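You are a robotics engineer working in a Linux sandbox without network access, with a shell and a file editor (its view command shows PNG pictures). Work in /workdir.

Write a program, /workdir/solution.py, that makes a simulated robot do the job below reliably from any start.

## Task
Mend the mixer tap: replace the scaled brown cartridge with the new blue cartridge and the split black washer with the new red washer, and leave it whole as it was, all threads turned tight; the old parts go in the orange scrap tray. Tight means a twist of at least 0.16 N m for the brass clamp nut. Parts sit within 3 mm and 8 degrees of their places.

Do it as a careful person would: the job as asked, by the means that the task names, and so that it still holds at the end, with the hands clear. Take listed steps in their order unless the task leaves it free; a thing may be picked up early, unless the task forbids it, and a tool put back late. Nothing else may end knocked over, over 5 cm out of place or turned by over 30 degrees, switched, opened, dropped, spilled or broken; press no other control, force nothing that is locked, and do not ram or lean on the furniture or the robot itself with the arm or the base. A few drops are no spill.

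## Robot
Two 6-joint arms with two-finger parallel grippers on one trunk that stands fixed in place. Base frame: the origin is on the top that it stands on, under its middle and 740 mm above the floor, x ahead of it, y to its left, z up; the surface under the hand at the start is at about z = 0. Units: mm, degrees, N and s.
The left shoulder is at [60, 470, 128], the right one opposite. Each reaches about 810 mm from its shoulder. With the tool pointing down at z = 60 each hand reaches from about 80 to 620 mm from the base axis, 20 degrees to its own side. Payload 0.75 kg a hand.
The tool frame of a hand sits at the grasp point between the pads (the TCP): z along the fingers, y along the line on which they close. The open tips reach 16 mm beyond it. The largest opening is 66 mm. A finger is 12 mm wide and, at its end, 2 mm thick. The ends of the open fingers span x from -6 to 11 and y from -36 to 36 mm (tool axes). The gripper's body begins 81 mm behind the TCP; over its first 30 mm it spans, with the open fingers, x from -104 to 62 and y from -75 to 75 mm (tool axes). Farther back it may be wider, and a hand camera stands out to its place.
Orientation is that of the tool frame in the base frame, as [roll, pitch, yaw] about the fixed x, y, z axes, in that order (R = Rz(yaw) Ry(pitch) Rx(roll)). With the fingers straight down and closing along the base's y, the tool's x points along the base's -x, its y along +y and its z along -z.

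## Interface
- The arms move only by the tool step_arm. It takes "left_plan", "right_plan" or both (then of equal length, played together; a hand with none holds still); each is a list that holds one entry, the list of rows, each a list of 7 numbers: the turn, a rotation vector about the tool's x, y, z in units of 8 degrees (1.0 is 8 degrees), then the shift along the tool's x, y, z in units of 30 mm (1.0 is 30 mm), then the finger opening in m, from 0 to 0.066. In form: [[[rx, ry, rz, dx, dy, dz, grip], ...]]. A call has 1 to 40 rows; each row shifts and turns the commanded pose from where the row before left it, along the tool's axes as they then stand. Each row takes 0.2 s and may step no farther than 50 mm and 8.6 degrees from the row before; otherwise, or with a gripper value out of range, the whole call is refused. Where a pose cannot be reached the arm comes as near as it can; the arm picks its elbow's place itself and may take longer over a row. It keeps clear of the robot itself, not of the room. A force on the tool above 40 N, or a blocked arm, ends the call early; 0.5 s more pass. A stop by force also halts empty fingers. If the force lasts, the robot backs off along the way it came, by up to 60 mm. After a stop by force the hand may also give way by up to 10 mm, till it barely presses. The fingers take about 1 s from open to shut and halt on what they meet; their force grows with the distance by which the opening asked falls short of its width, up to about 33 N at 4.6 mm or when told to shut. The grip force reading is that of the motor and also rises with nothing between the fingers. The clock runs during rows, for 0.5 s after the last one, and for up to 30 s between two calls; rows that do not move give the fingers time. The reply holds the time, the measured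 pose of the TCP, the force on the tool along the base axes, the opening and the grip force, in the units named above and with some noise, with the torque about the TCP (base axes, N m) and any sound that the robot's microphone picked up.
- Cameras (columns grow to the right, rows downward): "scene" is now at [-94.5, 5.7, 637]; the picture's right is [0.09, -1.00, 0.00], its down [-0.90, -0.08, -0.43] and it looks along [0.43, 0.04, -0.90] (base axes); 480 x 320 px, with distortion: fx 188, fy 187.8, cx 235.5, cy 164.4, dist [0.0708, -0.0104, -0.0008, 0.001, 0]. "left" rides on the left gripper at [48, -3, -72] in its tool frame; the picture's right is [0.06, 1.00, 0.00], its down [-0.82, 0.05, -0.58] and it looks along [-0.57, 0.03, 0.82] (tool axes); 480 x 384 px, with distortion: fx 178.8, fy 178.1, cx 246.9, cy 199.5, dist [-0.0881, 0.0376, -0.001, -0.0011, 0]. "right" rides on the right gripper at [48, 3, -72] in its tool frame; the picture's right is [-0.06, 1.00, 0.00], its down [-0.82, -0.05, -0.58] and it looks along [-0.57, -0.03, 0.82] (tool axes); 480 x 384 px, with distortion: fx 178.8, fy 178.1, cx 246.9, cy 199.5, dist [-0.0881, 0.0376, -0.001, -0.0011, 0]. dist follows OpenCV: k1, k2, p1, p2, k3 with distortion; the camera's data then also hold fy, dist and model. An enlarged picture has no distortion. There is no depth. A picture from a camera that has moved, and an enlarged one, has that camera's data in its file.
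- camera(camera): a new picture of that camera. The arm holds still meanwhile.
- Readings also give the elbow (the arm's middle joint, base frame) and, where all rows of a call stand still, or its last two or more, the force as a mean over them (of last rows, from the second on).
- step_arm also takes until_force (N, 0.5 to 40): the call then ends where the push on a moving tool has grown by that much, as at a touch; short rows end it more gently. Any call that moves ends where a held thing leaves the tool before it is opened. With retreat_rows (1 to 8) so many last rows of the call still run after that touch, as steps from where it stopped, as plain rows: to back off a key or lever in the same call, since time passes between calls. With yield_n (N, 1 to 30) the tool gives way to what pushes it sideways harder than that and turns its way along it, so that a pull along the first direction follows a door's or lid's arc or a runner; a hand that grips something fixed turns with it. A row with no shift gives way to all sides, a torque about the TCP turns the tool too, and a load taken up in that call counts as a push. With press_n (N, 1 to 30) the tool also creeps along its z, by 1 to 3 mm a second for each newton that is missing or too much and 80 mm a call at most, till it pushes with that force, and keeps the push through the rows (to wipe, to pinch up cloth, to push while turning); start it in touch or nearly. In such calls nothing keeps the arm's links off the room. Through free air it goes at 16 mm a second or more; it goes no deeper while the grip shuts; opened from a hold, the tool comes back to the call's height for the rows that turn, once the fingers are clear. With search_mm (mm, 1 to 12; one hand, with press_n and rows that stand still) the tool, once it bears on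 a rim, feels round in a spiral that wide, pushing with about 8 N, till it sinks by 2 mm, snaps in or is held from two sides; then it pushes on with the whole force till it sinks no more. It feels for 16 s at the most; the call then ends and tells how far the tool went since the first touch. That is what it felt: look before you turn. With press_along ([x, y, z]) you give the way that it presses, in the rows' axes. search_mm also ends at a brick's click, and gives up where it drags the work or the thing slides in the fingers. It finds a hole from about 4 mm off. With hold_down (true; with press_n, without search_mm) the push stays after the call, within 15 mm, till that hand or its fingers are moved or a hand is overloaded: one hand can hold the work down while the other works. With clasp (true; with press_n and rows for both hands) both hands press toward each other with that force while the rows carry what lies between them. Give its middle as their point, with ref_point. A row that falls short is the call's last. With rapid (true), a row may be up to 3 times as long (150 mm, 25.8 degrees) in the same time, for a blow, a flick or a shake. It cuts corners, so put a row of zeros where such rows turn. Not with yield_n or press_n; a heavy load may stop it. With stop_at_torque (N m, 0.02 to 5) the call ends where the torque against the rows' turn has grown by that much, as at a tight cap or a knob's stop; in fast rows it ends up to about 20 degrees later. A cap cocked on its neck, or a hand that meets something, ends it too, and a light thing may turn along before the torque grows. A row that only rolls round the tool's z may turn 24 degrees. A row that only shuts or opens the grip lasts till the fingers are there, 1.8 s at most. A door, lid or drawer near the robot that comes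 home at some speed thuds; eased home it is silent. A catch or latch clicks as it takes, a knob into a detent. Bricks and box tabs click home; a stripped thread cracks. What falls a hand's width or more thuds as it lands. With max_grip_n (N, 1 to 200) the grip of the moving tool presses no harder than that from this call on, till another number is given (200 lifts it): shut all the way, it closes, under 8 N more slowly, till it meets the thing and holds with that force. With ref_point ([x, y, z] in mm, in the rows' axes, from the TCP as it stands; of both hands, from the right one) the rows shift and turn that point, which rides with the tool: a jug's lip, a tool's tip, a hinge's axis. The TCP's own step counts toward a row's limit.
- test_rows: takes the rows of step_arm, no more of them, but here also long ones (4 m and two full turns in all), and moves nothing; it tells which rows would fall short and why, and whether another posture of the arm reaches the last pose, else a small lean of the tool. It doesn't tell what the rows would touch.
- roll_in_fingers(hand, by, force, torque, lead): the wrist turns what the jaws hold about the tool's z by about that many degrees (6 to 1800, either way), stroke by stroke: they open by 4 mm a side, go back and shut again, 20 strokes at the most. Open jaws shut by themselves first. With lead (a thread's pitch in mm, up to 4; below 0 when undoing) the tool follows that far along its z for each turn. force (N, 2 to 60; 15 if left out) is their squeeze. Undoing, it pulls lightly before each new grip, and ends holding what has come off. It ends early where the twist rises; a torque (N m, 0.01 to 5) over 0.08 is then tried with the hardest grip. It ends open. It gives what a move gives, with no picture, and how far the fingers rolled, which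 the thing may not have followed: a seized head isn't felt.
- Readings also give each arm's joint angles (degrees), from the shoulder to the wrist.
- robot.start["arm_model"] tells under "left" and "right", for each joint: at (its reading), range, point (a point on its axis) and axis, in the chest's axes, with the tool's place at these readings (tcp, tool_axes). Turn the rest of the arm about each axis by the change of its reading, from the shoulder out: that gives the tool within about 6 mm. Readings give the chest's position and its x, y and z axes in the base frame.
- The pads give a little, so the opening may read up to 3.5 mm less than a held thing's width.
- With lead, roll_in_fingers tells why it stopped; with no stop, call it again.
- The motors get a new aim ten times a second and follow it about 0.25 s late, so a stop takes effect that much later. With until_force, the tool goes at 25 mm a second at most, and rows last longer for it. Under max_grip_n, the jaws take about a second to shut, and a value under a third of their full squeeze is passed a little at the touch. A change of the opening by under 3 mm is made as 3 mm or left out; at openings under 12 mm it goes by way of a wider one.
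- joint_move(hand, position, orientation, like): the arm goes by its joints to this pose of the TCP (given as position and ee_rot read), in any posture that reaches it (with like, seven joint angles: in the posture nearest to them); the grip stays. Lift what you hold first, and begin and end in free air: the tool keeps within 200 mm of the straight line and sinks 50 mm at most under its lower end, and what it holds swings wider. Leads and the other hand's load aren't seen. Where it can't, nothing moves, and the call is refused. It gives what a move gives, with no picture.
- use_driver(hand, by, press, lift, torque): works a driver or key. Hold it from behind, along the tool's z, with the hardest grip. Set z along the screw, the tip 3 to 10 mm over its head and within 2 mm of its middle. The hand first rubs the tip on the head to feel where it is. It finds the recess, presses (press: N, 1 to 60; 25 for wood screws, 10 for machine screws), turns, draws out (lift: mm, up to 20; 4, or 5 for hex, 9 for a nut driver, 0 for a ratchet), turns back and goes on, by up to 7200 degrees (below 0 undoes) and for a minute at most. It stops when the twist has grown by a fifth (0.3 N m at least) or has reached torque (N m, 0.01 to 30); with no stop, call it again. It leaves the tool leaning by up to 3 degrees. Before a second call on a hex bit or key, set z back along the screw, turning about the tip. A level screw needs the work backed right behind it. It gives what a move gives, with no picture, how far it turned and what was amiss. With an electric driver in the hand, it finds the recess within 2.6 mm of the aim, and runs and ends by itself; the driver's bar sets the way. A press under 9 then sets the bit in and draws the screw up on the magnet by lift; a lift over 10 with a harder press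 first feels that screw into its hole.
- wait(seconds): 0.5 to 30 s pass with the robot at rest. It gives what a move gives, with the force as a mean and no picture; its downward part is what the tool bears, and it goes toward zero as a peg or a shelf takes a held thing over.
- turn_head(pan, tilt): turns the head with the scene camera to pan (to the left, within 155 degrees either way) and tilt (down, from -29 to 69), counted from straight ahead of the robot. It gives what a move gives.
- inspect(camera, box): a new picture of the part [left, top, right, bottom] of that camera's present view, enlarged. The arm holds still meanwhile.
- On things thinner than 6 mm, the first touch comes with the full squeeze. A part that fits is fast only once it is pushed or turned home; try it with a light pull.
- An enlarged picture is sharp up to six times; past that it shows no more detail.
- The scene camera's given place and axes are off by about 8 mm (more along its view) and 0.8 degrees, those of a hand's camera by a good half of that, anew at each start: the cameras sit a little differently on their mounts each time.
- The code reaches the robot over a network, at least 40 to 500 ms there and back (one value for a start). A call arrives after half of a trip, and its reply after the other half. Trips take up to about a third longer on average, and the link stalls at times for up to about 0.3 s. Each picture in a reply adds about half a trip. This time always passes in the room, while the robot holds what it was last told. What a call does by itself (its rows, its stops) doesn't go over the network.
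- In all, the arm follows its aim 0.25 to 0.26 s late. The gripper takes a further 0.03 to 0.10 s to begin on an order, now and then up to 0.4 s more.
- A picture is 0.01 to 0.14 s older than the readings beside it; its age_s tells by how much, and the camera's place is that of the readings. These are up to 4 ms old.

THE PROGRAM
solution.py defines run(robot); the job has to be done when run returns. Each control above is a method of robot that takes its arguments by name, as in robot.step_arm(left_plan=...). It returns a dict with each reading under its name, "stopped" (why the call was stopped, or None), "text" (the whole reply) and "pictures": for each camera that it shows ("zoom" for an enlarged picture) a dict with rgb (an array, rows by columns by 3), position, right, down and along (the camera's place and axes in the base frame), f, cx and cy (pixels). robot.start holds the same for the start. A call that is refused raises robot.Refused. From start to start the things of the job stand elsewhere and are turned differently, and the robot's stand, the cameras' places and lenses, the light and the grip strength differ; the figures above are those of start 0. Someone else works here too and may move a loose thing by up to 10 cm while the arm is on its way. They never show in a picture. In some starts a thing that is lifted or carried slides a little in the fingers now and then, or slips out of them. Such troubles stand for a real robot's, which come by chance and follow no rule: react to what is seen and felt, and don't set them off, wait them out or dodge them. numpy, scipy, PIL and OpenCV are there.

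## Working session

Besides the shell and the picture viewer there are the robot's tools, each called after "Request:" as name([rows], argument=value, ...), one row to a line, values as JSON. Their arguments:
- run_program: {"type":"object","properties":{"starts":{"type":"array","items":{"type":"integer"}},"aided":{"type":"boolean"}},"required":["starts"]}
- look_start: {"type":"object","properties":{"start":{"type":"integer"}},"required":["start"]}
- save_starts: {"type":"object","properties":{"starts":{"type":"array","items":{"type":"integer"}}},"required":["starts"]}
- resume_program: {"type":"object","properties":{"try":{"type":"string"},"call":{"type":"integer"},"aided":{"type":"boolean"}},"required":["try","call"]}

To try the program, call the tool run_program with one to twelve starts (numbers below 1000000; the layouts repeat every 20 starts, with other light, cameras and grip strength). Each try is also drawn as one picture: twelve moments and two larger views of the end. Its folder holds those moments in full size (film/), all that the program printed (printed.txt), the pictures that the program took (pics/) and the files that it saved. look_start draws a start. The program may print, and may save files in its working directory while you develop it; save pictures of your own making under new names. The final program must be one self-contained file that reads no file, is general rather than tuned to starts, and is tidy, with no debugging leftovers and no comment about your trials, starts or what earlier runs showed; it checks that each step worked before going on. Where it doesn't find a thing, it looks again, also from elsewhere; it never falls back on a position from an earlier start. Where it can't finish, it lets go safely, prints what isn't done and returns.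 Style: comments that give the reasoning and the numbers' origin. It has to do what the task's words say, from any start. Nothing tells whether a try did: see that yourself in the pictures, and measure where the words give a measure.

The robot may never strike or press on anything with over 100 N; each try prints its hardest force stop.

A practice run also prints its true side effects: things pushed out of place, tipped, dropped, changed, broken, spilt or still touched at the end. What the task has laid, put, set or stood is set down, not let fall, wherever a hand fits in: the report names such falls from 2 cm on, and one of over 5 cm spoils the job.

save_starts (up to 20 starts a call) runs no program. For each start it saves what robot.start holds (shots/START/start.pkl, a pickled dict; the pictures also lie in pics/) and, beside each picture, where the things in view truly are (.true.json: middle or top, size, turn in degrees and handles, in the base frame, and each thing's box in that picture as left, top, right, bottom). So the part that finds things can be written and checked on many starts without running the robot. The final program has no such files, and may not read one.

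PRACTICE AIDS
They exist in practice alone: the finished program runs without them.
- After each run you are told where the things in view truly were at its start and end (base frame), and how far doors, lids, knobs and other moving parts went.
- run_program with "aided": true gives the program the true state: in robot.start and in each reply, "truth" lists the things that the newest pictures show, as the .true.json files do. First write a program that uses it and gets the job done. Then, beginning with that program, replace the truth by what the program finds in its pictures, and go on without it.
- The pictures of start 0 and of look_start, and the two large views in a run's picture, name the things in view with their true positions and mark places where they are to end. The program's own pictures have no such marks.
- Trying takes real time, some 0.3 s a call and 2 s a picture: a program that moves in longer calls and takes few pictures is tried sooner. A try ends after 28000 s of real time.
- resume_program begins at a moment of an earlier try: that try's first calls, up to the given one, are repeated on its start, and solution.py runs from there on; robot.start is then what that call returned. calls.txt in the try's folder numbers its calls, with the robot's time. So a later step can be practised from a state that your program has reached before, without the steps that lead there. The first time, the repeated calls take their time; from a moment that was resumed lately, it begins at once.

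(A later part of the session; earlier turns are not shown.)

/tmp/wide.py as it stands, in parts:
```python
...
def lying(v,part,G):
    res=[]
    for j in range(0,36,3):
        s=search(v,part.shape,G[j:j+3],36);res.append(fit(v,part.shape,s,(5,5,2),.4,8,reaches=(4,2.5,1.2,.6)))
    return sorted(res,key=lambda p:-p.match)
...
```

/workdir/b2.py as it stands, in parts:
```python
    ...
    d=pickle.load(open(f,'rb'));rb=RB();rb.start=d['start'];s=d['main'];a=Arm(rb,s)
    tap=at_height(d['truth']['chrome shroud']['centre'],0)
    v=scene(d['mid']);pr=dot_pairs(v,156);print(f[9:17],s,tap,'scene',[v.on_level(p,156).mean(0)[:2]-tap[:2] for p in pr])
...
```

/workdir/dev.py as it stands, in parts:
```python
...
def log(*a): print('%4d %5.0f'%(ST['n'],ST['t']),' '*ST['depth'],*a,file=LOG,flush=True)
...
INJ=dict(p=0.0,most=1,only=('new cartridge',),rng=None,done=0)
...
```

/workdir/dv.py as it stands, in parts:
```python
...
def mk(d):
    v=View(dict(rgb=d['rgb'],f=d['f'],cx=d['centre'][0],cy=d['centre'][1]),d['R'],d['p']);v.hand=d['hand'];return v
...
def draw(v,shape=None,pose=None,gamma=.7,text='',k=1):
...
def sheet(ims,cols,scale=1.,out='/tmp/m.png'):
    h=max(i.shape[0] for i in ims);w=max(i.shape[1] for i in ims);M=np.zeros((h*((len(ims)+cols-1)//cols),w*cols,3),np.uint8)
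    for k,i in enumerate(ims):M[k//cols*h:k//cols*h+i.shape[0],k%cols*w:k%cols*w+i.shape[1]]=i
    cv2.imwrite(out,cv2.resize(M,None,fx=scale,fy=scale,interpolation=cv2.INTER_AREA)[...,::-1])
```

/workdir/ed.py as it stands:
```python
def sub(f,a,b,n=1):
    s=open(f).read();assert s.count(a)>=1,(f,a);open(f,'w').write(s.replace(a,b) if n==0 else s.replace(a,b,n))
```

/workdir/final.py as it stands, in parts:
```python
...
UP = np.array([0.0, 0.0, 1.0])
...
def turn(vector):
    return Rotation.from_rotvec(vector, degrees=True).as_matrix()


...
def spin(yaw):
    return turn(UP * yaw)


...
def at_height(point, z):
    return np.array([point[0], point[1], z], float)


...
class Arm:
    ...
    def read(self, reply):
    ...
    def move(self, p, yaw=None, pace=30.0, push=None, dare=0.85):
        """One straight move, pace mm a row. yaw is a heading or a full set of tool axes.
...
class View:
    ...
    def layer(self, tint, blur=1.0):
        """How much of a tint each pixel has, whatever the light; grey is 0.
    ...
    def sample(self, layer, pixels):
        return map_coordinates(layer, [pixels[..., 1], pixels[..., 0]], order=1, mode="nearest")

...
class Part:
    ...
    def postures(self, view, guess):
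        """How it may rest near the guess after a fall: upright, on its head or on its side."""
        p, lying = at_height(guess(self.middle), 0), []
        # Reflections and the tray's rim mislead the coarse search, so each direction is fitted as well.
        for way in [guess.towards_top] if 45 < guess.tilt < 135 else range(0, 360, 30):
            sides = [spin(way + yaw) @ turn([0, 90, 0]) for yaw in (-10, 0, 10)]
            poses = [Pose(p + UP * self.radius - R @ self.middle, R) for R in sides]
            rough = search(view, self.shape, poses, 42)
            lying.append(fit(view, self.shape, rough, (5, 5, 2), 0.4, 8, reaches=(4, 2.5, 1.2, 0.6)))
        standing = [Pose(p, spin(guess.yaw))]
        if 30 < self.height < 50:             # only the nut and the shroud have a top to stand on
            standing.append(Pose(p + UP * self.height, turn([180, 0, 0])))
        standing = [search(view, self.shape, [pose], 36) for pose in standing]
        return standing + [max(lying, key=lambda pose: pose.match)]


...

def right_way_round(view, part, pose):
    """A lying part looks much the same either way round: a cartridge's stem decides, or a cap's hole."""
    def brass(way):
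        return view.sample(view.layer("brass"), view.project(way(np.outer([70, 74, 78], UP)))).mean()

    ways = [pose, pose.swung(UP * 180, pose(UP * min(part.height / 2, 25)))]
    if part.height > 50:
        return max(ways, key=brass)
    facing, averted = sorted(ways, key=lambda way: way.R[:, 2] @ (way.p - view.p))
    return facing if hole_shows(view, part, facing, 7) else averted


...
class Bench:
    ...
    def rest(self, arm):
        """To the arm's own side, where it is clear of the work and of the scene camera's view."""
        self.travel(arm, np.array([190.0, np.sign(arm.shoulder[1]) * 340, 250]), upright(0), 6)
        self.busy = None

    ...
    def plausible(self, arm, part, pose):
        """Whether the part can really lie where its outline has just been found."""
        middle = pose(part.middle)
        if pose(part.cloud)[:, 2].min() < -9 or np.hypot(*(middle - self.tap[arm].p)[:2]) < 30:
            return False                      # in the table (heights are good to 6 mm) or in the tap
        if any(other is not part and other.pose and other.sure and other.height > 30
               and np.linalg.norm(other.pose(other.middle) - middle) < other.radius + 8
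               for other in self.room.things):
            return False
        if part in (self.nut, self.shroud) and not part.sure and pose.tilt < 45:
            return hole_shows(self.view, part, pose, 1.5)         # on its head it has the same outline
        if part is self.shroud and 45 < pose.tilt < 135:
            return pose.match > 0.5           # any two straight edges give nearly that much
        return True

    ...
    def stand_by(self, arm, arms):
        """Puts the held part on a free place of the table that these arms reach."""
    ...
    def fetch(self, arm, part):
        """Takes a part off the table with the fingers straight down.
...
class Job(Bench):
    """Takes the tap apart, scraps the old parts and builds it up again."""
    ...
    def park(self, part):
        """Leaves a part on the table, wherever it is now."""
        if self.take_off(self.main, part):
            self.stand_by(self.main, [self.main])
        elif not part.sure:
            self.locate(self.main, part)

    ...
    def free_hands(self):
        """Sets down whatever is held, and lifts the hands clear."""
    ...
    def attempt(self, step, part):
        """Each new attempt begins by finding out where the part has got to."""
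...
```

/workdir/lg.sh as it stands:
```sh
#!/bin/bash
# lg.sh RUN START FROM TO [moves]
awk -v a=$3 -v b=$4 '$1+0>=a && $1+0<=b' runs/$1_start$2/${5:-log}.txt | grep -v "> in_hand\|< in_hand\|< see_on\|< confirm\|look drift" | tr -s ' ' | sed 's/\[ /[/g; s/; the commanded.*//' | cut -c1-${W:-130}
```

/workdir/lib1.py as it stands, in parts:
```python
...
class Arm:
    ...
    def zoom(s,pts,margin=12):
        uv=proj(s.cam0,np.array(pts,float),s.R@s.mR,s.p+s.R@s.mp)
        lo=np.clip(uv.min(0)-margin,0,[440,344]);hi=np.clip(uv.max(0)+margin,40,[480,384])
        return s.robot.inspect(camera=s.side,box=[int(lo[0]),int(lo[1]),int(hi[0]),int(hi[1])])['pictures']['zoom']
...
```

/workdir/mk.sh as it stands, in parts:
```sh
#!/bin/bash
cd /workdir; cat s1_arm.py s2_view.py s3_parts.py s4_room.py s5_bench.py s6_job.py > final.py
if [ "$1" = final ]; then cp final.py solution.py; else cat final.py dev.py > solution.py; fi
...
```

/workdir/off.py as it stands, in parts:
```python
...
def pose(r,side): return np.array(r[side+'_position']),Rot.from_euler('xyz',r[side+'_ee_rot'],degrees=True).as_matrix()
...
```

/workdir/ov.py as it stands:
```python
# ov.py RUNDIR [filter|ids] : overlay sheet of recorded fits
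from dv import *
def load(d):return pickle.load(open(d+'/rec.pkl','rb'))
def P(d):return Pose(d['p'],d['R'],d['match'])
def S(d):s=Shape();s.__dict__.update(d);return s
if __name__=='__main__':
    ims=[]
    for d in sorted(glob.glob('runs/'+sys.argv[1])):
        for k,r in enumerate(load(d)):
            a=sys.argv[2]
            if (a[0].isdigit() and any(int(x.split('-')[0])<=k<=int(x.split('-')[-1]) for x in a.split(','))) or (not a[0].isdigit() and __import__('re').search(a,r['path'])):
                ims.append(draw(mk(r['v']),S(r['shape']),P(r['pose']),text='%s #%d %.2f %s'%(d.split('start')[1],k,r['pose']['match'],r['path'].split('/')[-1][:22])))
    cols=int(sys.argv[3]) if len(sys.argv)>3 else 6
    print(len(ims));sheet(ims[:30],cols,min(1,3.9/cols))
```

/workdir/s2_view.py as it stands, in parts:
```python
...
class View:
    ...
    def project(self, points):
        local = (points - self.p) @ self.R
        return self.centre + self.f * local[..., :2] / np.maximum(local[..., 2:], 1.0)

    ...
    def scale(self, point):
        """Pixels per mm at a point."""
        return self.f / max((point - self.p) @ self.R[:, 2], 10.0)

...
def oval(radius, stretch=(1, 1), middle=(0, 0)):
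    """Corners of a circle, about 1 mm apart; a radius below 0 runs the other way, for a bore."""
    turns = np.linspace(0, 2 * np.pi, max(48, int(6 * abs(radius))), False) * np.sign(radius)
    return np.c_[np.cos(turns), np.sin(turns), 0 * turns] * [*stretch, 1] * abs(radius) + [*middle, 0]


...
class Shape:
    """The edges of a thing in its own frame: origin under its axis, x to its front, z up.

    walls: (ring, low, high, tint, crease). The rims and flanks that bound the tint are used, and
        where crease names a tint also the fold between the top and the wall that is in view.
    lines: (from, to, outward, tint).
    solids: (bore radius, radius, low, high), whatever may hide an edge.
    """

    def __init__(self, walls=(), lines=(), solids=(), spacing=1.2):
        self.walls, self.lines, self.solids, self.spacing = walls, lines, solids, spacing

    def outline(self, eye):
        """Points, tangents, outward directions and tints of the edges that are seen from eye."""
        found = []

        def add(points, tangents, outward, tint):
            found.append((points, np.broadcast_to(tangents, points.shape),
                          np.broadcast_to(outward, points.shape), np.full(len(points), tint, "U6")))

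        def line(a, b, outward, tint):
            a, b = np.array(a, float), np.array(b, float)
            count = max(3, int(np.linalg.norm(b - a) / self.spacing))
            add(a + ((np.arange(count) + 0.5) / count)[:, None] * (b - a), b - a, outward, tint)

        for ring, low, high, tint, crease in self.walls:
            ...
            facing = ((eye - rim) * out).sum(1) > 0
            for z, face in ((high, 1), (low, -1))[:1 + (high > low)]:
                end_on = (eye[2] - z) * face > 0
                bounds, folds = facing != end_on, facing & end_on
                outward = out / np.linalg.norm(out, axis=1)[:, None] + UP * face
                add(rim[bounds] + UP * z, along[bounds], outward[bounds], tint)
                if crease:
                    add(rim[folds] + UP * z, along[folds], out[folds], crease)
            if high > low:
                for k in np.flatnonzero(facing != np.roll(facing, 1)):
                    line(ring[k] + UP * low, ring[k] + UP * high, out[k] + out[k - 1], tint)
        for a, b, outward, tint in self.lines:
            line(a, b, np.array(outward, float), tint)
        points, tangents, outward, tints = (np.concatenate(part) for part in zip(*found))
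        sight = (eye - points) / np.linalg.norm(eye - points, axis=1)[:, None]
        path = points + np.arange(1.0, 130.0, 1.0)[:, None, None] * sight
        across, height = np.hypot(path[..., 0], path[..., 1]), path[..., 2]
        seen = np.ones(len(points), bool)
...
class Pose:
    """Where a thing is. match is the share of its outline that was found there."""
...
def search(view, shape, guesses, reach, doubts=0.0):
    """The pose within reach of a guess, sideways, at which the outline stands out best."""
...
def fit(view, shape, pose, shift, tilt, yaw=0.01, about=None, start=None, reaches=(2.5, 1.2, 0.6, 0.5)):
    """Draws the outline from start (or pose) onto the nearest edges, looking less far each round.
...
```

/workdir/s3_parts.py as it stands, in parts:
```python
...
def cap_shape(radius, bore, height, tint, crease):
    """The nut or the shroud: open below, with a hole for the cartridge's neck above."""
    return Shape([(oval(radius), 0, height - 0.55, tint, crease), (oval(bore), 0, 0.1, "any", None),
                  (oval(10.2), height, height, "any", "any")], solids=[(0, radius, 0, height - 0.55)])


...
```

View /tmp/m.png

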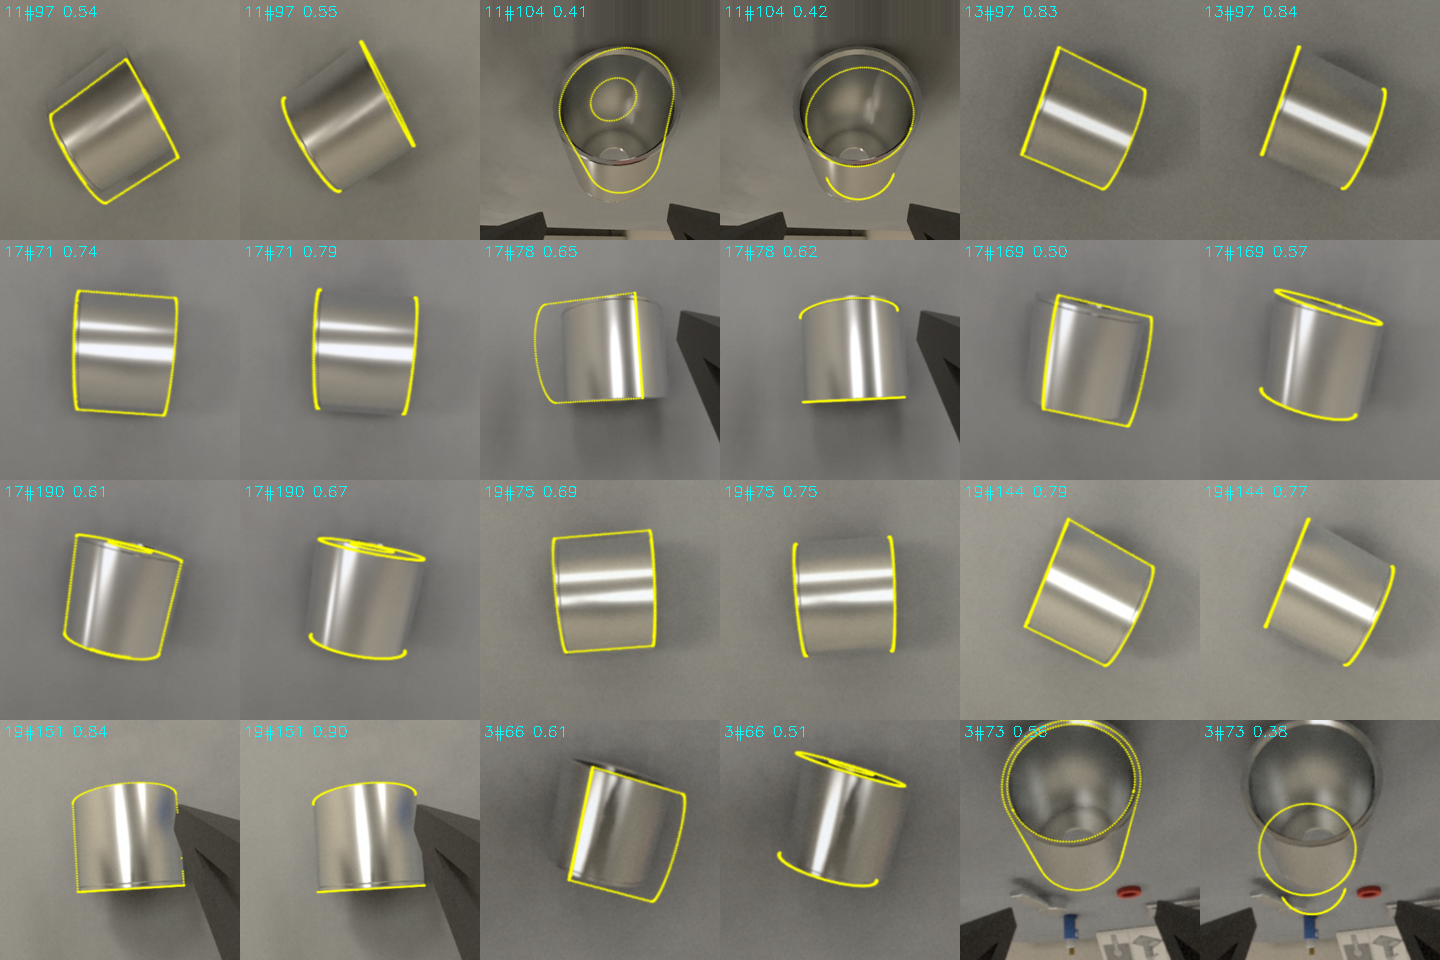

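```bash
cd /workdir && python3 - <<'E'
from ed import sub
f='s2_view.py'
sub(f,'''    solids: (bore radius, radius, low, high), whatever may hide an edge.
    """

    def __init__(self, walls=(), lines=(), solids=(), spacing=1.2):
        self.walls, self.lines, self.solids, self.spacing = walls, lines, solids, spacing
''','''    solids: (bore radius, radius, low, high), whatever may hide an edge.
    shiny: lying on the table its flanks mirror that, and its glints would be taken for them.
    """

    def __init__(self, walls=(), lines=(), solids=(), spacing=1.2, shiny=False):
        self.walls, self.lines, self.solids, self.spacing, self.shiny = walls, lines, solids, spacing, shiny
''')
sub(f,'''        found = []

        def add(''','''        found = []
        rims_only = self.shiny and np.hypot(eye[0], eye[1]) > max(110, 1.3 * abs(eye[2]))

        def add(''')
sub(f,"            if high > low:\n","            if high > low and not rims_only:\n")
sub('s3_parts.py','''(oval(10.2), height, height, "any", "any")], solids=[(0, radius, 0, height - 0.55)])''','''(oval(10.2), height, height, "any", "any")],
                 solids=[(0, radius, 0, height - 0.55)], shiny=tint == "any")''')
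E
cat > /tmp/l3.py <<'E'
import sys;sys.path.insert(0,'/workdir')
from ov import *
keep=pickle.load(open('/tmp/lying.pkl','rb'))
shape=cap_shape(25.5,23.5,44.5,"any",None)
def best(v,shape,c):
    out=[]
    for way in range(0,360,30):
        sides=[spin(way+y)@turn([0,90,0]) for y in(-10,0,10)]
        poses=[Pose(c-R@(UP*22),R) for R in sides]
        out.append(fit(v,shape,search(v,shape,poses,36),(5,5,2),0.4,8,reaches=(4,2.5,1.2,0.6)))
    return max(out,key=lambda p:p.match)
sel=[x for x in keep if x[2]['v']['p'][2]>200]
sel=sel[::max(1,len(sel)//24)][:24];ims=[]
def show(d,k,v,c):
    p=best(v,shape,c);im=draw(v,shape,p);u=v.project(p(UP*22)).astype(int);s=int(55*v.scale(c))
    im=cv2.resize(cv2.getRectSubPix(im,(2*s,2*s),tuple(map(float,u))),(180,180));cv2.putText(im,'%s#%d %.2f'%(d[9:],k,p.match),(3,16),0,.5,(0,255,255),1);ims.append(im)
for d,k,r in sel:show(d,k,mk(r['v']),np.array(r['truth']['chrome shroud']['centre']))
seen=set();fs=[]
for d in('056_start17','056_start3'):
    for k,r in enumerate(load('runs/'+d)):
        if 'confirm:shroud' in r['path'] and r['n'] not in seen and r['start']['match']>0.5 and abs(r['start']['R'][2,2])<.3:
            c=P(r['start'])(UP*22)
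            if np.linalg.norm(c-r['truth']['chrome shroud']['centre'])>90:seen.add(r['n']);fs.append((d,k,mk(r['v']),at_height(c,25.5)))
for x in fs[::max(1,len(fs)//16)][:16]:show(*x)
sheet(ims,8)
E
time python3 /tmp/l3.py
```

```text
real	0m39.018s
user	0m37.159s
sys	0m1.986s
```

View /tmp/m.png

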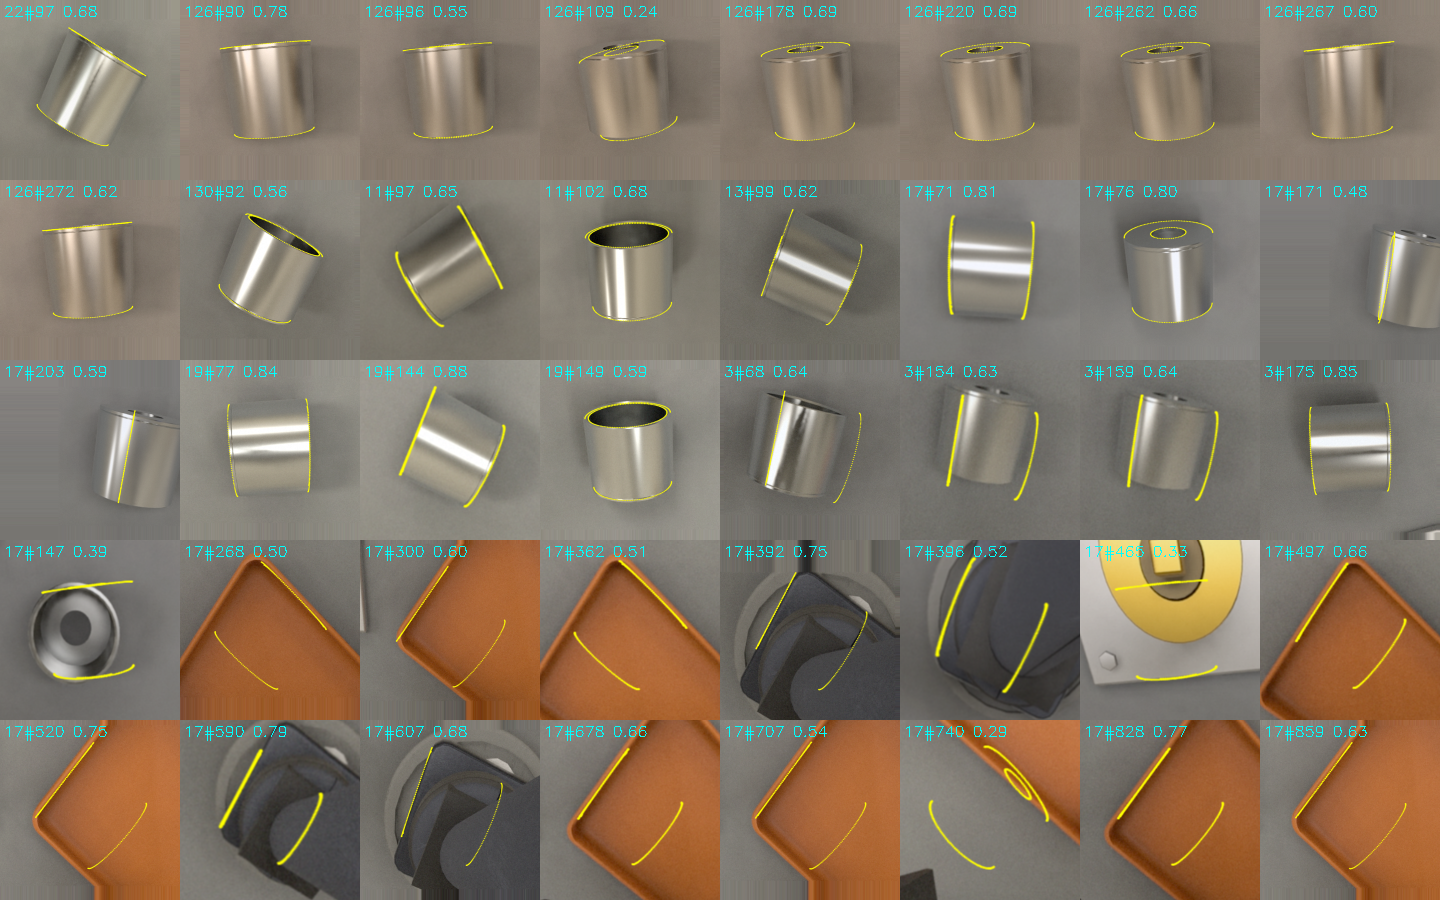

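```bash
cd /workdir && python3 - <<'E'
s=open('/tmp/l3.py').read()
s=s.replace("def best(","""def glint(view,pose):
    ring=oval(25.5);ring=ring[ring@pose.R[2]>15]
    light=view.sample(view.layer("light"),view.project(pose([ring+UP*z for z in range(8,37,7)])))
    return light.mean(0).std(),(light-light.mean(0)).std()
def best(""")
s=s.replace("    return max(out,key=lambda p:p.match)","    return max(out,key=lambda p:p.match+(glint(v,p)[0]>0.03+2*glint(v,p)[1]))")
s=s.replace("ims.append(im)","cv2.putText(im,'%.3f %.3f %s'%(*glint(v,p),'OK' if glint(v,p)[0]>0.03+2*glint(v,p)[1] else ''),(3,172),0,.5,(0,255,255),1);ims.append(im)")
open('/tmp/l4.py','w').write(s)
E
python3 /tmp/l4.py
```

```text
(no output)
```

View /tmp/m.png

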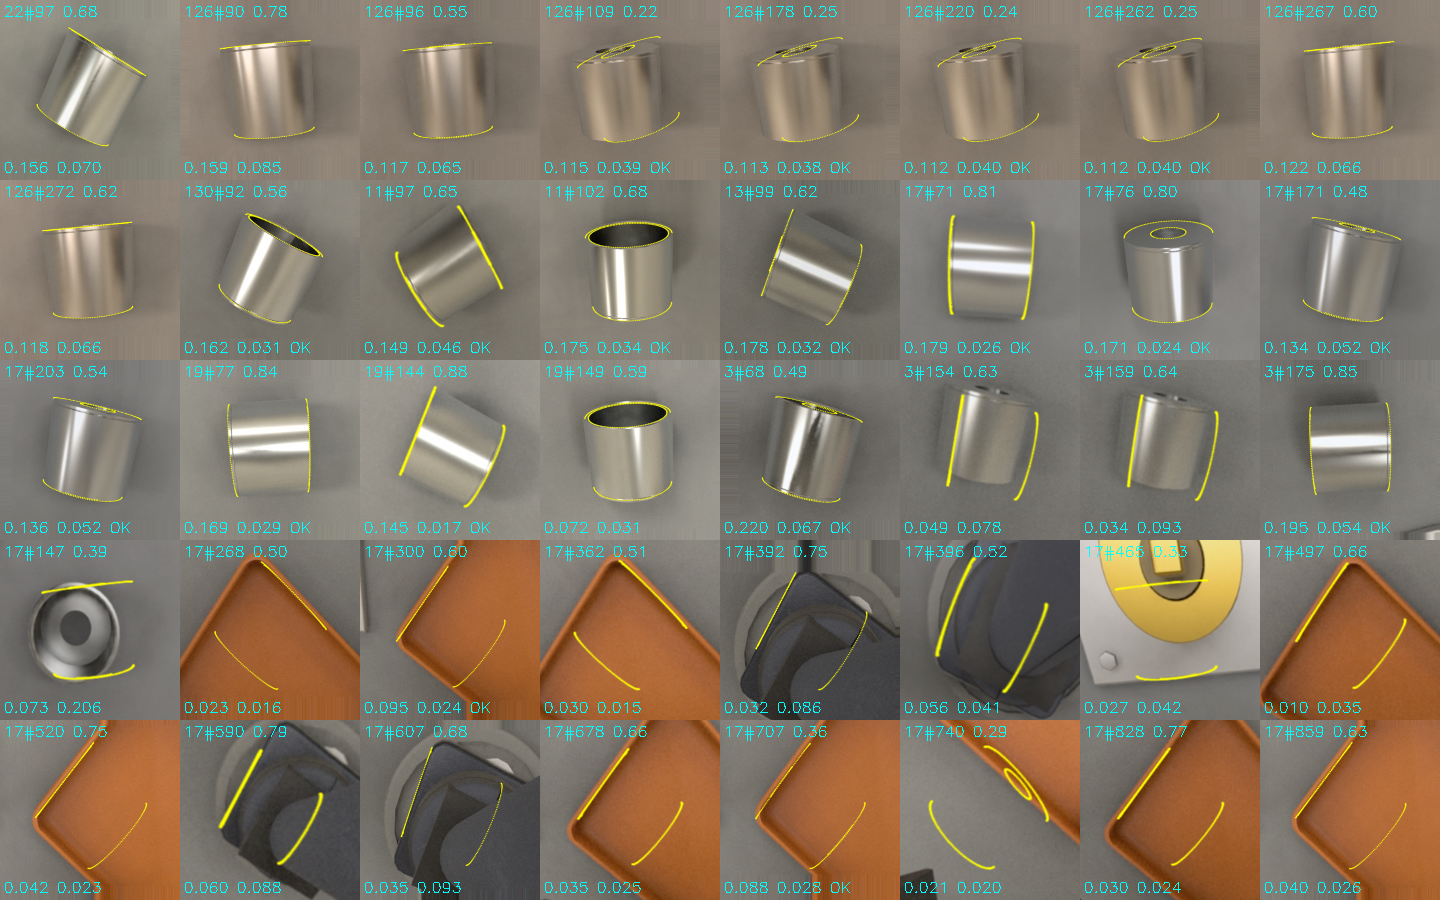

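```bash
cd /workdir && python3 - <<'E'
from ed import sub
f='s3_parts.py'
sub(f,'''def right_way_round(''','''def glint_shows(view, part, pose):
    """Whether grey stripes of light run along the upper side of a lying part, as they do on chrome."""
    ring = oval(part.radius)
    pixels = view.project(pose([ring[ring @ pose.R[2] > 15] + UP * z for z in range(8, 37, 7)]))
    light, orange = (view.sample(view.layer(tint), pixels) for tint in ("light", "orange"))
    return light.mean(0).std() > max(0.06, 1.4 * (light - light.mean(0)).std()) and np.median(orange) < 0.2


def right_way_round(''')
sub(f,'''        return standing + [max(lying, key=lambda pose: pose.match)]''','''        if self.shape.shiny:
            lying = [pose for pose in lying if glint_shows(view, self, pose)]
        return standing + sorted(lying, key=lambda pose: pose.match)[-1:]''')
sub('s5_bench.py','''            return pose.match > 0.5           # any two straight edges give nearly that much''','''            return glint_shows(self.view, part, pose)             # any straight edge passes for its rim''')
E
./mk.sh; awk 'length>110' final.py
cat > dev3.py <<'E'


def drop_test(self):
    self.attempt(self.survey,None)
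    rng=INJ['rng'];arm=self.main
    self.attempt(self.park,self.handle)
    self.attempt(self.park,self.shroud)
    part=self.shroud
    for k in range(3):
        try:
            self.fetch(arm,part)
            arm.move(at_height(arm.p,rng.uniform(70,120)))
            INJ.update(p=1,most=INJ['done']+1,only=None)
            try:arm.move(arm.p+[rng.uniform(-15,15),rng.uniform(-15,15),80],arm.yaw+rng.uniform(-20,20))
            except Trouble:pass
            INJ['p']=0
            part.sure=False;self.free_hands()
            def again(p):self.park(p);self.fetch(self.main,p)
            self.attempt(again,part)
            log('!! DROP fetched')
            self.stand_by(arm,[arm])
        except Trouble as e:
            log('!! DROP fail',e);self.free_hands();break
    self.rest(arm)
Job.run=drop_test
E
cat final.py dev.py dev3.py > solution.py; python3 -m py_compile solution.py
```

```text
(no output)
```

Request:
run_program(starts=[1,2,3,5,8,10,14,17], aided=true)

```text
start 1: the program ran to its end; ended at 497 s after 418 calls; force stops 0; side effects: none; picture: runs/057_start1/film.png
truly, at the start (base frame, mm): new blue cartridge middle [91.0, -143.0, 41.0], turned 93.0 degrees; new red washer middle [246.0, -264.0, 4.0], turned 54.0 degrees; chrome shroud middle [330.0, -100.0, 108.0], turned -90.0 degrees; mixer handle middle [299.0, -100.0, 145.0], turned -90.0 degrees; scrap tray top [215.0, 119.0, 4.0], turned -61.0 degrees; orange scrap tray middle [215.0, 119.0, 13.0], turned -61.0 degrees; leaflet middle [545.0, -69.0, 133.0], turned -99.0 degrees
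truly, at the end (base frame, mm): new blue cartridge middle [91.0, -143.0, 41.0], turned 93.0 degrees; new red washer middle [246.0, -264.0, 4.0], turned 54.0 degrees; brass clamp nut middle [330.0, -100.0, 108.0], turned -90.0 degrees; chrome shroud middle [305.0, -440.0, 22.0], turned 57.0 degrees; mixer handle middle [115.0, -238.0, 11.0], turned -89.0 degrees; scaled brown cartridge middle [328.0, -100.0, 107.0], turned -90.0 degrees; scrap tray top [215.0, 119.0, 4.0], turned -61.0 degrees; orange scrap tray middle [215.0, 119.0, 13.0], turned -61.0 degrees

start 2: the program ran to its end; ended at 846 s after 596 calls; force stops 0; side effects: none; picture: runs/057_start2/film.png
truly, at the start (base frame, mm): new blue cartridge middle [154.0, -116.0, 41.0], turned -81.0 degrees; new red washer middle [224.0, -211.0, 4.0], turned 60.0 degrees; chrome shroud middle [280.0, -50.0, 108.0], turned -90.0 degrees; mixer handle middle [249.0, -50.0, 145.0], turned -90.0 degrees; scrap tray top [185.0, 256.0, 4.0], turned -96.0 degrees; leaflet middle [491.0, 2.0, 133.0], turned -94.0 degrees; orange scrap tray middle [185.0, 256.0, 13.0], turned -96.0 degrees
truly, at the end (base frame, mm): new blue cartridge middle [154.0, -116.0, 41.0], turned -81.0 degrees; new red washer middle [224.0, -211.0, 4.0], turned 60.0 degrees; brass clamp nut middle [280.0, -50.0, 108.0], turned -90.0 degrees; chrome shroud middle [301.0, -288.0, 26.0], turned 90.0 degrees; mixer handle middle [87.0, -214.0, 11.0], turned -89.0 degrees; scaled brown cartridge middle [278.0, -50.0, 107.0], turned -90.0 degrees; scrap tray top [185.0, 256.0, 4.0], turned -96.0 degrees; orange scrap tray middle [185.0, 256.0, 13.0], turned -96.0 degrees

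start 3: the program ran to its end; ended at 526 s after 455 calls; force stops 0; side effects: none; picture: runs/057_start3/film.png
truly, at the start (base frame, mm): new blue cartridge middle [299.0, -272.0, 41.0], turned -156.0 degrees; new red washer middle [184.0, -147.0, 4.0], turned 82.0 degrees; chrome shroud middle [330.0, -50.0, 108.0], turned -90.0 degrees; mixer handle middle [299.0, -50.0, 145.0], turned -90.0 degrees; scrap tray top [185.0, 193.0, 4.0], turned -94.0 degrees; orange scrap tray middle [185.0, 193.0, 13.0], turned -94.0 degrees; leaflet middle [622.0, -69.0, 133.0], turned -78.0 degrees
truly, at the end (base frame, mm): new blue cartridge middle [299.0, -272.0, 41.0], turned -156.0 degrees; new red washer middle [184.0, -147.0, 4.0], turned 82.0 degrees; brass clamp nut middle [330.0, -50.0, 108.0], turned -90.0 degrees; chrome shroud middle [402.0, -212.0, 22.0], turned 69.0 degrees; mixer handle middle [153.0, -254.0, 11.0], turned -89.0 degrees; scaled brown cartridge middle [329.0, -50.0, 107.0], turned -90.0 degrees; scrap tray top [185.0, 193.0, 4.0], turned -94.0 degrees; orange scrap tray middle [185.0, 193.0, 13.0], turned -94.0 degrees

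start 5: the program ran to its end; ended at 547 s after 486 calls; force stops 0; side effects: none; picture: runs/057_start5/film.png
truly, at the start (base frame, mm): new blue cartridge middle [101.0, -144.0, 41.0], turned 82.0 degrees; new red washer middle [373.0, -112.0, 4.0], turned -155.0 degrees; chrome shroud middle [330.0, 0.0, 108.0], turned -90.0 degrees; mixer handle middle [299.0, 0.0, 145.0], turned -90.0 degrees; scrap tray top [176.0, 138.0, 4.0], turned -69.0 degrees; orange scrap tray middle [176.0, 138.0, 13.0], turned -69.0 degrees; leaflet middle [529.0, 85.0, 133.0], turned -89.0 degrees
truly, at the end (base frame, mm): new blue cartridge middle [101.0, -144.0, 41.0], turned 82.0 degrees; new red washer middle [373.0, -112.0, 4.0], turned -155.0 degrees; brass clamp nut middle [330.0, 0.0, 108.0], turned -90.0 degrees; chrome shroud middle [768.0, -515.0, 26.0], turned 166.0 degrees; mixer handle middle [271.0, -196.0, 11.0], turned -90.0 degrees; scaled brown cartridge middle [329.0, 0.0, 107.0], turned -90.0 degrees; scrap tray top [176.0, 138.0, 4.0], turned -69.0 degrees; orange scrap tray middle [176.0, 138.0, 13.0], turned -69.0 degrees

start 8: the program ran to its end; ended at 620 s after 570 calls; force stops 0; side effects: none; picture: runs/057_start8/film.png
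truly, at the start (base frame, mm): new blue cartridge middle [416.0, -177.0, 41.0], turned 123.0 degrees; new red washer middle [278.0, -239.0, 4.0], turned -155.0 degrees; chrome shroud middle [330.0, -100.0, 108.0], turned -90.0 degrees; mixer handle middle [299.0, -100.0, 145.0], turned -90.0 degrees; scrap tray top [287.0, 160.0, 4.0], turned -74.0 degrees; orange scrap tray middle [287.0, 160.0, 13.0], turned -74.0 degrees; leaflet middle [670.0, -227.0, 133.0], turned -92.0 degrees
truly, at the end (base frame, mm): new blue cartridge middle [416.0, -176.0, 41.0], turned 123.0 degrees; new red washer middle [278.0, -239.0, 4.0], turned -155.0 degrees; brass clamp nut middle [330.0, -100.0, 108.0], turned -90.0 degrees; chrome shroud middle [382.0, -278.0, 26.0], turned 75.0 degrees; mixer handle middle [142.0, -186.0, 11.0], turned -90.0 degrees; scaled brown cartridge middle [329.0, -100.0, 107.0], turned -90.0 degrees; scrap tray top [287.0, 160.0, 4.0], turned -74.0 degrees; orange scrap tray middle [287.0, 160.0, 13.0], turned -74.0 degrees

start 10: the program ran to its end; ended at 758 s after 547 calls; force stops 0; side effects: none; picture: runs/057_start10/film.png
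truly, at the start (base frame, mm): new blue cartridge middle [143.0, -43.0, 41.0], turned -92.0 degrees; new red washer middle [375.0, -165.0, 4.0], turned 98.0 degrees; chrome shroud middle [330.0, 0.0, 108.0], turned -90.0 degrees; mixer handle middle [299.0, 0.0, 145.0], turned -90.0 degrees; scrap tray top [194.0, 145.0, 4.0], turned -112.0 degrees; orange scrap tray middle [194.0, 145.0, 13.0], turned -112.0 degrees; leaflet middle [600.0, -8.0, 133.0], turned -74.0 degrees
truly, at the end (base frame, mm): new blue cartridge middle [143.0, -43.0, 41.0], turned -92.0 degrees; new red washer middle [375.0, -165.0, 4.0], turned 98.0 degrees; brass clamp nut middle [330.0, 0.0, 108.0], turned -90.0 degrees; chrome shroud middle [349.0, -268.0, 26.0], turned 91.0 degrees; mixer handle middle [242.0, -186.0, 11.0], turned -90.0 degrees; scaled brown cartridge middle [328.0, 0.0, 107.0], turned -90.0 degrees; scrap tray top [194.0, 145.0, 4.0], turned -112.0 degrees; orange scrap tray middle [194.0, 145.0, 13.0], turned -112.0 degrees

start 14: the program ran to its end; ended at 1031 s after 704 calls; force stops 0; side effects: none; picture: runs/057_start14/film.png
truly, at the start (base frame, mm): new blue cartridge middle [234.0, -266.0, 41.0], turned 173.0 degrees; new red washer middle [269.0, -368.0, 4.0], turned -87.0 degrees; chrome shroud middle [230.0, -100.0, 108.0], turned -90.0 degrees; mixer handle middle [199.0, -100.0, 145.0], turned -90.0 degrees; scrap tray top [112.0, 204.0, 4.0], turned -67.0 degrees; leaflet middle [428.0, -218.0, 133.0], turned -86.0 degrees
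truly, at the end (base frame, mm): new blue cartridge middle [234.0, -266.0, 41.0], turned 173.0 degrees; new red washer middle [269.0, -368.0, 4.0], turned -87.0 degrees; brass clamp nut middle [230.0, -100.0, 108.0], turned -90.0 degrees; chrome shroud middle [285.0, 3.0, 26.0], turned -47.0 degrees; mixer handle middle [64.0, -205.0, 11.0], turned -90.0 degrees; scaled brown cartridge middle [228.0, -100.0, 107.0], turned -90.0 degrees; scrap tray top [111.0, 205.0, 4.0], turned -67.0 degrees; orange scrap tray middle [111.0, 205.0, 13.0], turned -67.0 degrees; leaflet middle [428.0, -218.0, 133.0], turned -86.0 degrees

start 17: the program ran to its end; ended at 375 s after 327 calls; force stops 0; side effects: none; picture: runs/057_start17/film.png
truly, at the start (base frame, mm): new blue cartridge middle [154.0, -67.0, 41.0], turned -80.0 degrees; new red washer middle [170.0, -262.0, 4.0], turned 0.0 degrees; chrome shroud middle [280.0, 0.0, 108.0], turned -90.0 degrees; mixer handle middle [249.0, 0.0, 145.0], turned -90.0 degrees; scrap tray top [335.0, 186.0, 4.0], turned -126.0 degrees; orange scrap tray middle [335.0, 186.0, 13.0], turned -126.0 degrees; leaflet middle [577.0, 83.0, 133.0], turned -91.0 degrees
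truly, at the end (base frame, mm): new blue cartridge middle [135.0, -162.0, 41.0], turned -106.0 degrees; new red washer middle [170.0, -262.0, 4.0], turned 0.0 degrees; brass clamp nut middle [280.0, 0.0, 108.0], turned -90.0 degrees; chrome shroud middle [445.0, -251.0, 22.0], turned 46.0 degrees; mixer handle middle [272.0, -172.0, 11.0], turned -90.0 degrees; scaled brown cartridge middle [279.0, 0.0, 107.0], turned -90.0 degrees; scrap tray top [335.0, 186.0, 4.0], turned -126.0 degrees; orange scrap tray middle [335.0, 186.0, 13.0], turned -126.0 degrees
```

```bash
cd /workdir && for s in 1 2 3 5 8 10 14 17; do echo == $s; awk '/INJECT/{f=1} f&&/T chrome/&&!/\[.*, [1-9][0-9][0-9]\.0\] y/{print $1,"  landed",$6,$7,$8,"t",$12;f=0} /!! (DROP|fetch)/{$2="";print}' runs/057_start$s/log.txt | cut -c1-100; done
```

```text
== 1
103   landed [305.0, -440.0, 22.0] t 180
415  !! DROP fail the shroud is not in sight
== 2
113   landed [255.0, -395.0, 26.0] t 90
273  !! fetch Trouble the shroud is not in sight
593  !! DROP fail the shroud is not in sight
== 3
111   landed [420.0, -213.0, 22.0] t 0
128  !! DROP fetched
164   landed [297.0, -361.0, 22.0] t 180
278  !! DROP fetched
313   landed [388.0, -269.0, 26.0] t 90
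439  !! DROP fetched
== 5
111   landed [768.0, -515.0, 26.0] t 90
483  !! DROP fail the shroud is not in sight
== 8
105   landed [380.0, -279.0, 22.0] t 0
121  !! DROP fetched
158   landed [433.0, -216.0, 22.0] t 180
345  !! fetch Trouble the shroud is not in sight
567  !! DROP fail the shroud is not in sight
== 10
114   landed [291.0, -414.0, 22.0] t 180
224  !! fetch Trouble the shroud is not in sight
544  !! fetch Trouble the shroud is not in sight
544  !! DROP fail the shroud is not in sight
== 14
115   landed [358.0, 192.0, 26.0] t 90
249  !! DROP fetched
291   landed [285.0, 3.0, 26.0] t 90
701  !! DROP fail the shroud is not in sight
== 17
180   landed [79.0, -66.0, 22.0] t 180
254  !! DROP fetched
289   landed [406.0, -218.0, 22.0] t 0
303  !! DROP fetched
323  !! fetch Trouble the shroud has gone from under the hand
323  !! DROP fail the shroud has gone from under the hand
```

```bash
cd /workdir && f(){ ./lg.sh 057 $1 $2 $3 | grep -v "fit#.* m0\.[0-3]\|push 0\|T \(new\|mixer\|orange\|scrap\|leaf\|brass\|scaled\)\|< locate\|> locate" | sed 's/ d \[.*//' | cut -c1-90; }; echo == 1; f 1 95 165 | head -30; echo == 2; f 2 108 230 | head -60
```

```text
== 1
 97 128 !! INJECT shroud [319.6 -344.2 176.6] 
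 98 132 > free_hands
 100 135 > park shroud
 100 135 > take_off r shroud
 100 135 < take_off False
 101 136 > confirm r shroud P[320.0 -344.6 0.0] y0 t0.0 m0.00
 103 138 T chrome shroud [305.0, -440.0, 22.0] y 57.0 t 180 [0.0, 45.0]
 120 153 > confirm r shroud P[340.2 -473.6 0.0] y180 t0.0 m3865.86
 124 159 > confirm l shroud P[357.9 507.9 0.0] y180 t0.0 m2259.72
 130 166 > confirm r shroud P[312.5 -90.7 0.0] y180 t0.0 m-866.67
 133 174 fit#64 s0.79 P[341.3 -125.5 26.6] y71 t90.0 m0.50
 133 174 fit#66 s0.65 P[334.4 -109.7 25.8] y106 t90.0 m0.43
 133 174 fit#71 s0.77 P[341.9 -66.0 25.5] y-78 t89.9 m0.57
 133 174 fit#72 s0.71 P[322.3 -67.7 25.4] y-74 t89.9 m0.43
 135 174 > confirm r shroud P[203.0 108.5 0.0] y180 t0.0 m-1622.08
 139 179 > confirm r shroud P[196.1 154.9 0.0] y180 t0.0 m-2577.57
 141 183 fit#91 s0.73 P[138.7 142.5 25.9] y29 t89.2 m0.50
 141 183 fit#97 s0.70 P[178.6 161.3 26.3] y-151 t90.6 m0.46
 143 183 > confirm r shroud P[244.4 111.4 0.0] y0 t0.0 m0.00
 147 186 > confirm r shroud P[205.7 90.4 0.0] y0 t0.0 m0.00
 151 190 > confirm r shroud P[213.9 167.7 0.0] y0 t0.0 m0.00
 155 194 > confirm r shroud P[175.2 146.7 0.0] y0 t0.0 m0.00
 160 198 !! locate Trouble the shroud is not in sight
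 160 198 !! park Trouble the shroud is not in sight
 160 198 > free_hands
 162 203 > park shroud
 162 203 > take_off r shroud
 162 203 > seek_on_tap r shroud
 165 207 < take_off False
== 2
 108 167 > free_hands
 110 170 > park shroud
 110 170 > take_off r shroud
 110 170 < take_off False
 111 172 > confirm r shroud P[296.1 -275.1 0.0] y0 t0.0 m0.00
 113 174 T chrome shroud [255.0, -395.0, 26.0] y -18.0 t 90 [-9.0, 61.0]
 117 178 > confirm r shroud P[251.5 -392.7 0.0] y179 t0.0 m2602.55
 119 180 fit#32 s0.72 P[248.1 -417.0 28.8] y71 t90.0 m0.81
 119 180 fit#33 s0.65 P[248.2 -417.1 28.8] y71 t90.0 m0.81
 119 180 fit#38 s0.76 P[262.0 -375.3 29.3] y-109 t89.9 m0.75
 119 180 fit#39 s0.62 P[261.9 -375.3 29.3] y-109 t89.9 m0.74
 122 180 fit#44 s0.67 P[249.2 -417.4 28.6] y71 t90.0 m0.79
 122 180 fit#45 s0.79 P[249.3 -417.5 28.6] y71 t90.0 m0.78
 124 187 fit#46 s0.45 P[249.7 -419.3 28.9] y72 t90.5 m0.52
 126 187 fit#47 s0.51 P[249.8 -419.4 28.9] y72 t90.6 m0.53
 126 187 > fetch r shroud
 126 187 > confirm r shroud P[249.8 -419.4 28.9] y72 t90.6 m0.53
 128 192 fit#48 s0.72 P[248.1 -417.3 28.6] y71 t90.0 m0.76
 131 192 fit#51 s0.67 P[249.1 -417.5 28.9] y71 t90.0 m0.81
 131 192 fit#52 s0.81 P[249.1 -417.5 28.9] y71 t90.1 m0.80
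 133 198 fit#53 s0.48 P[249.5 -419.7 29.2] y72 t90.5 m0.55
 135 198 fit#54 s0.51 P[249.5 -419.8 29.4] y72 t90.6 m0.51
 135 198 > pick r shroud
 135 198 > approach r shroud ([259.5 -389.6 35.3] R72) 66.00
 139 205 fit#55 s0.73 P[253.9 -416.7 30.3] y71 t90.7 m0.69
 143 210 fit#56 s0.64 P[253.1 -416.5 27.6] y71 t90.8 m0.62
 144 213 shut r 50.9 at [264.2 -386.7 34.4] yaw 72
 145 213 T chrome shroud [256.0, -396.0, 26.0] y -18.0 t 90 [-9.0, 61.0]
 145 213 fit#57 s0.69 P[254.2 -416.7 27.5] y71 t90.8 m0.62
 146 215 > stand_by r (r r)
 146 215 > put r P[300.0 -290.0 0.0] y179 t0.0 m0.00
 147 215 T chrome shroud [255.0, -396.0, 54.0] y -18.0 t 90 [19.0, 89.0]
 147 215 fit#58 s0.62 P[252.7 -418.3 56.3] y71 t92.3 m0.66
 150 223 T chrome shroud [301.0, -290.0, 195.0] y 134.0 t 177 [171.0, 219.0]
 150 223 fit#59 s0.66 P[299.2 -290.8 171.5] y165 t2.5 m0.75
 162 242 > confirm r shroud P[299.7 -289.2 0.0] y164 t0.0 m0.00
 165 250 T chrome shroud [302.0, -287.0, 22.0] y 134.0 t 180 [0.0, 45.0]
 165 250 fit#68 s0.61 P[312.0 -266.8 24.1] y-120 t90.1 m0.42
 167 250 fit#73 s0.61 P[303.1 -287.2 48.8] y-63 t179.6 m0.66
 169 256 fit#74 s0.64 P[304.0 -288.1 43.3] y149 t179.5 m0.56
 169 256 > pick r shroud
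 169 256 > approach r shroud ([298.0 -288.1 30.7] R0) 66.00
 173 263 fit#75 s0.76 P[307.6 -280.7 46.4] y89 t179.8 m0.40
 178 269 fit#76 s0.53 P[305.3 -279.9 47.7] y30 t179.3 m0.74
 179 272 shut r 50.2 at [300.9 -279.9 34.8] yaw 0
 180 272 T chrome shroud [301.0, -287.0, 22.0] y 135.0 t 180 [0.0, 45.0]
 180 272 fit#77 s0.40 P[306.7 -280.5 48.1] y20 t179.5 m0.71
 181 275 > stand_by r (r r)
 181 275 > put r P[322.2 -290.2 25.5] y176 t90.0 m0.00
 182 275 T chrome shroud [301.0, -288.0, 52.0] y 135.0 t 180 [29.0, 74.0]
 182 275 fit#78 s0.71 P[306.7 -282.1 77.8] y34 t179.2 m0.67
 185 281 T chrome shroud [301.0, -286.0, 202.0] y 89.0 t 89 [165.0, 238.0]
 185 281 fit#79 s0.67 P[324.5 -287.8 199.2] y177 t89.2 m0.67
 197 299 > confirm r shroud P[323.0 -289.7 25.5] y176 t89.9 m0.67
 200 304 T chrome shroud [301.0, -288.0, 26.0] y 90.0 t 90 [-10.0, 62.0]
 207 314 > confirm r shroud P[316.4 -291.4 0.0] y179 t0.0 m2037.34
 209 320 fit#85 s0.55 P[283.7 -292.6 23.5] y0 t89.3 m0.54
 209 320 fit#88 s0.54 P[304.3 -312.7 24.3] y90 t90.1 m0.54
 209 320 fit#91 s0.58 P[326.8 -289.9 21.5] y179 t90.2 m0.48
 209 320 fit#92 s0.49 P[324.7 -279.6 26.4] y-174 t90.1 m0.41
```

```bash
cd /workdir && python3 ov.py 057_start2 44,46,47,80,81,85,88,91 4; cp /tmp/m.png /tmp/a.png; python3 - <<'E'
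from PIL import Image
import re,glob
calls=[l.split() for l in open('/workdir/runs/057_start1/calls.txt')]
fs=sorted(glob.glob('/workdir/runs/057_start1/pics/*zoom.png'))
n=[int(c[0]) for c in calls if c[-1]=='inspect']
sel=[f for f,k in zip(fs,n) if 102<=k<=123]
print([(k) for k in n if 102<=k<=123])
m=Image.new('RGB',(6*240,3*192+384*2*1440//1920*1))
a=Image.open('/tmp/a.png');a=a.resize((1440,a.size[1]*1440//a.size[0]));m=Image.new('RGB',(1440,576+a.size[1]));m.paste(a,(0,576))
for k,f in enumerate(sel[:18]):m.paste(Image.open(f).resize((240,192)),(k%6*240,k//6*192))
m.save('/tmp/m.png')
E
```

```text
8
[103, 104, 105, 106, 108, 110, 112, 113, 114, 115, 116, 117, 118, 119, 120, 122, 123]
```

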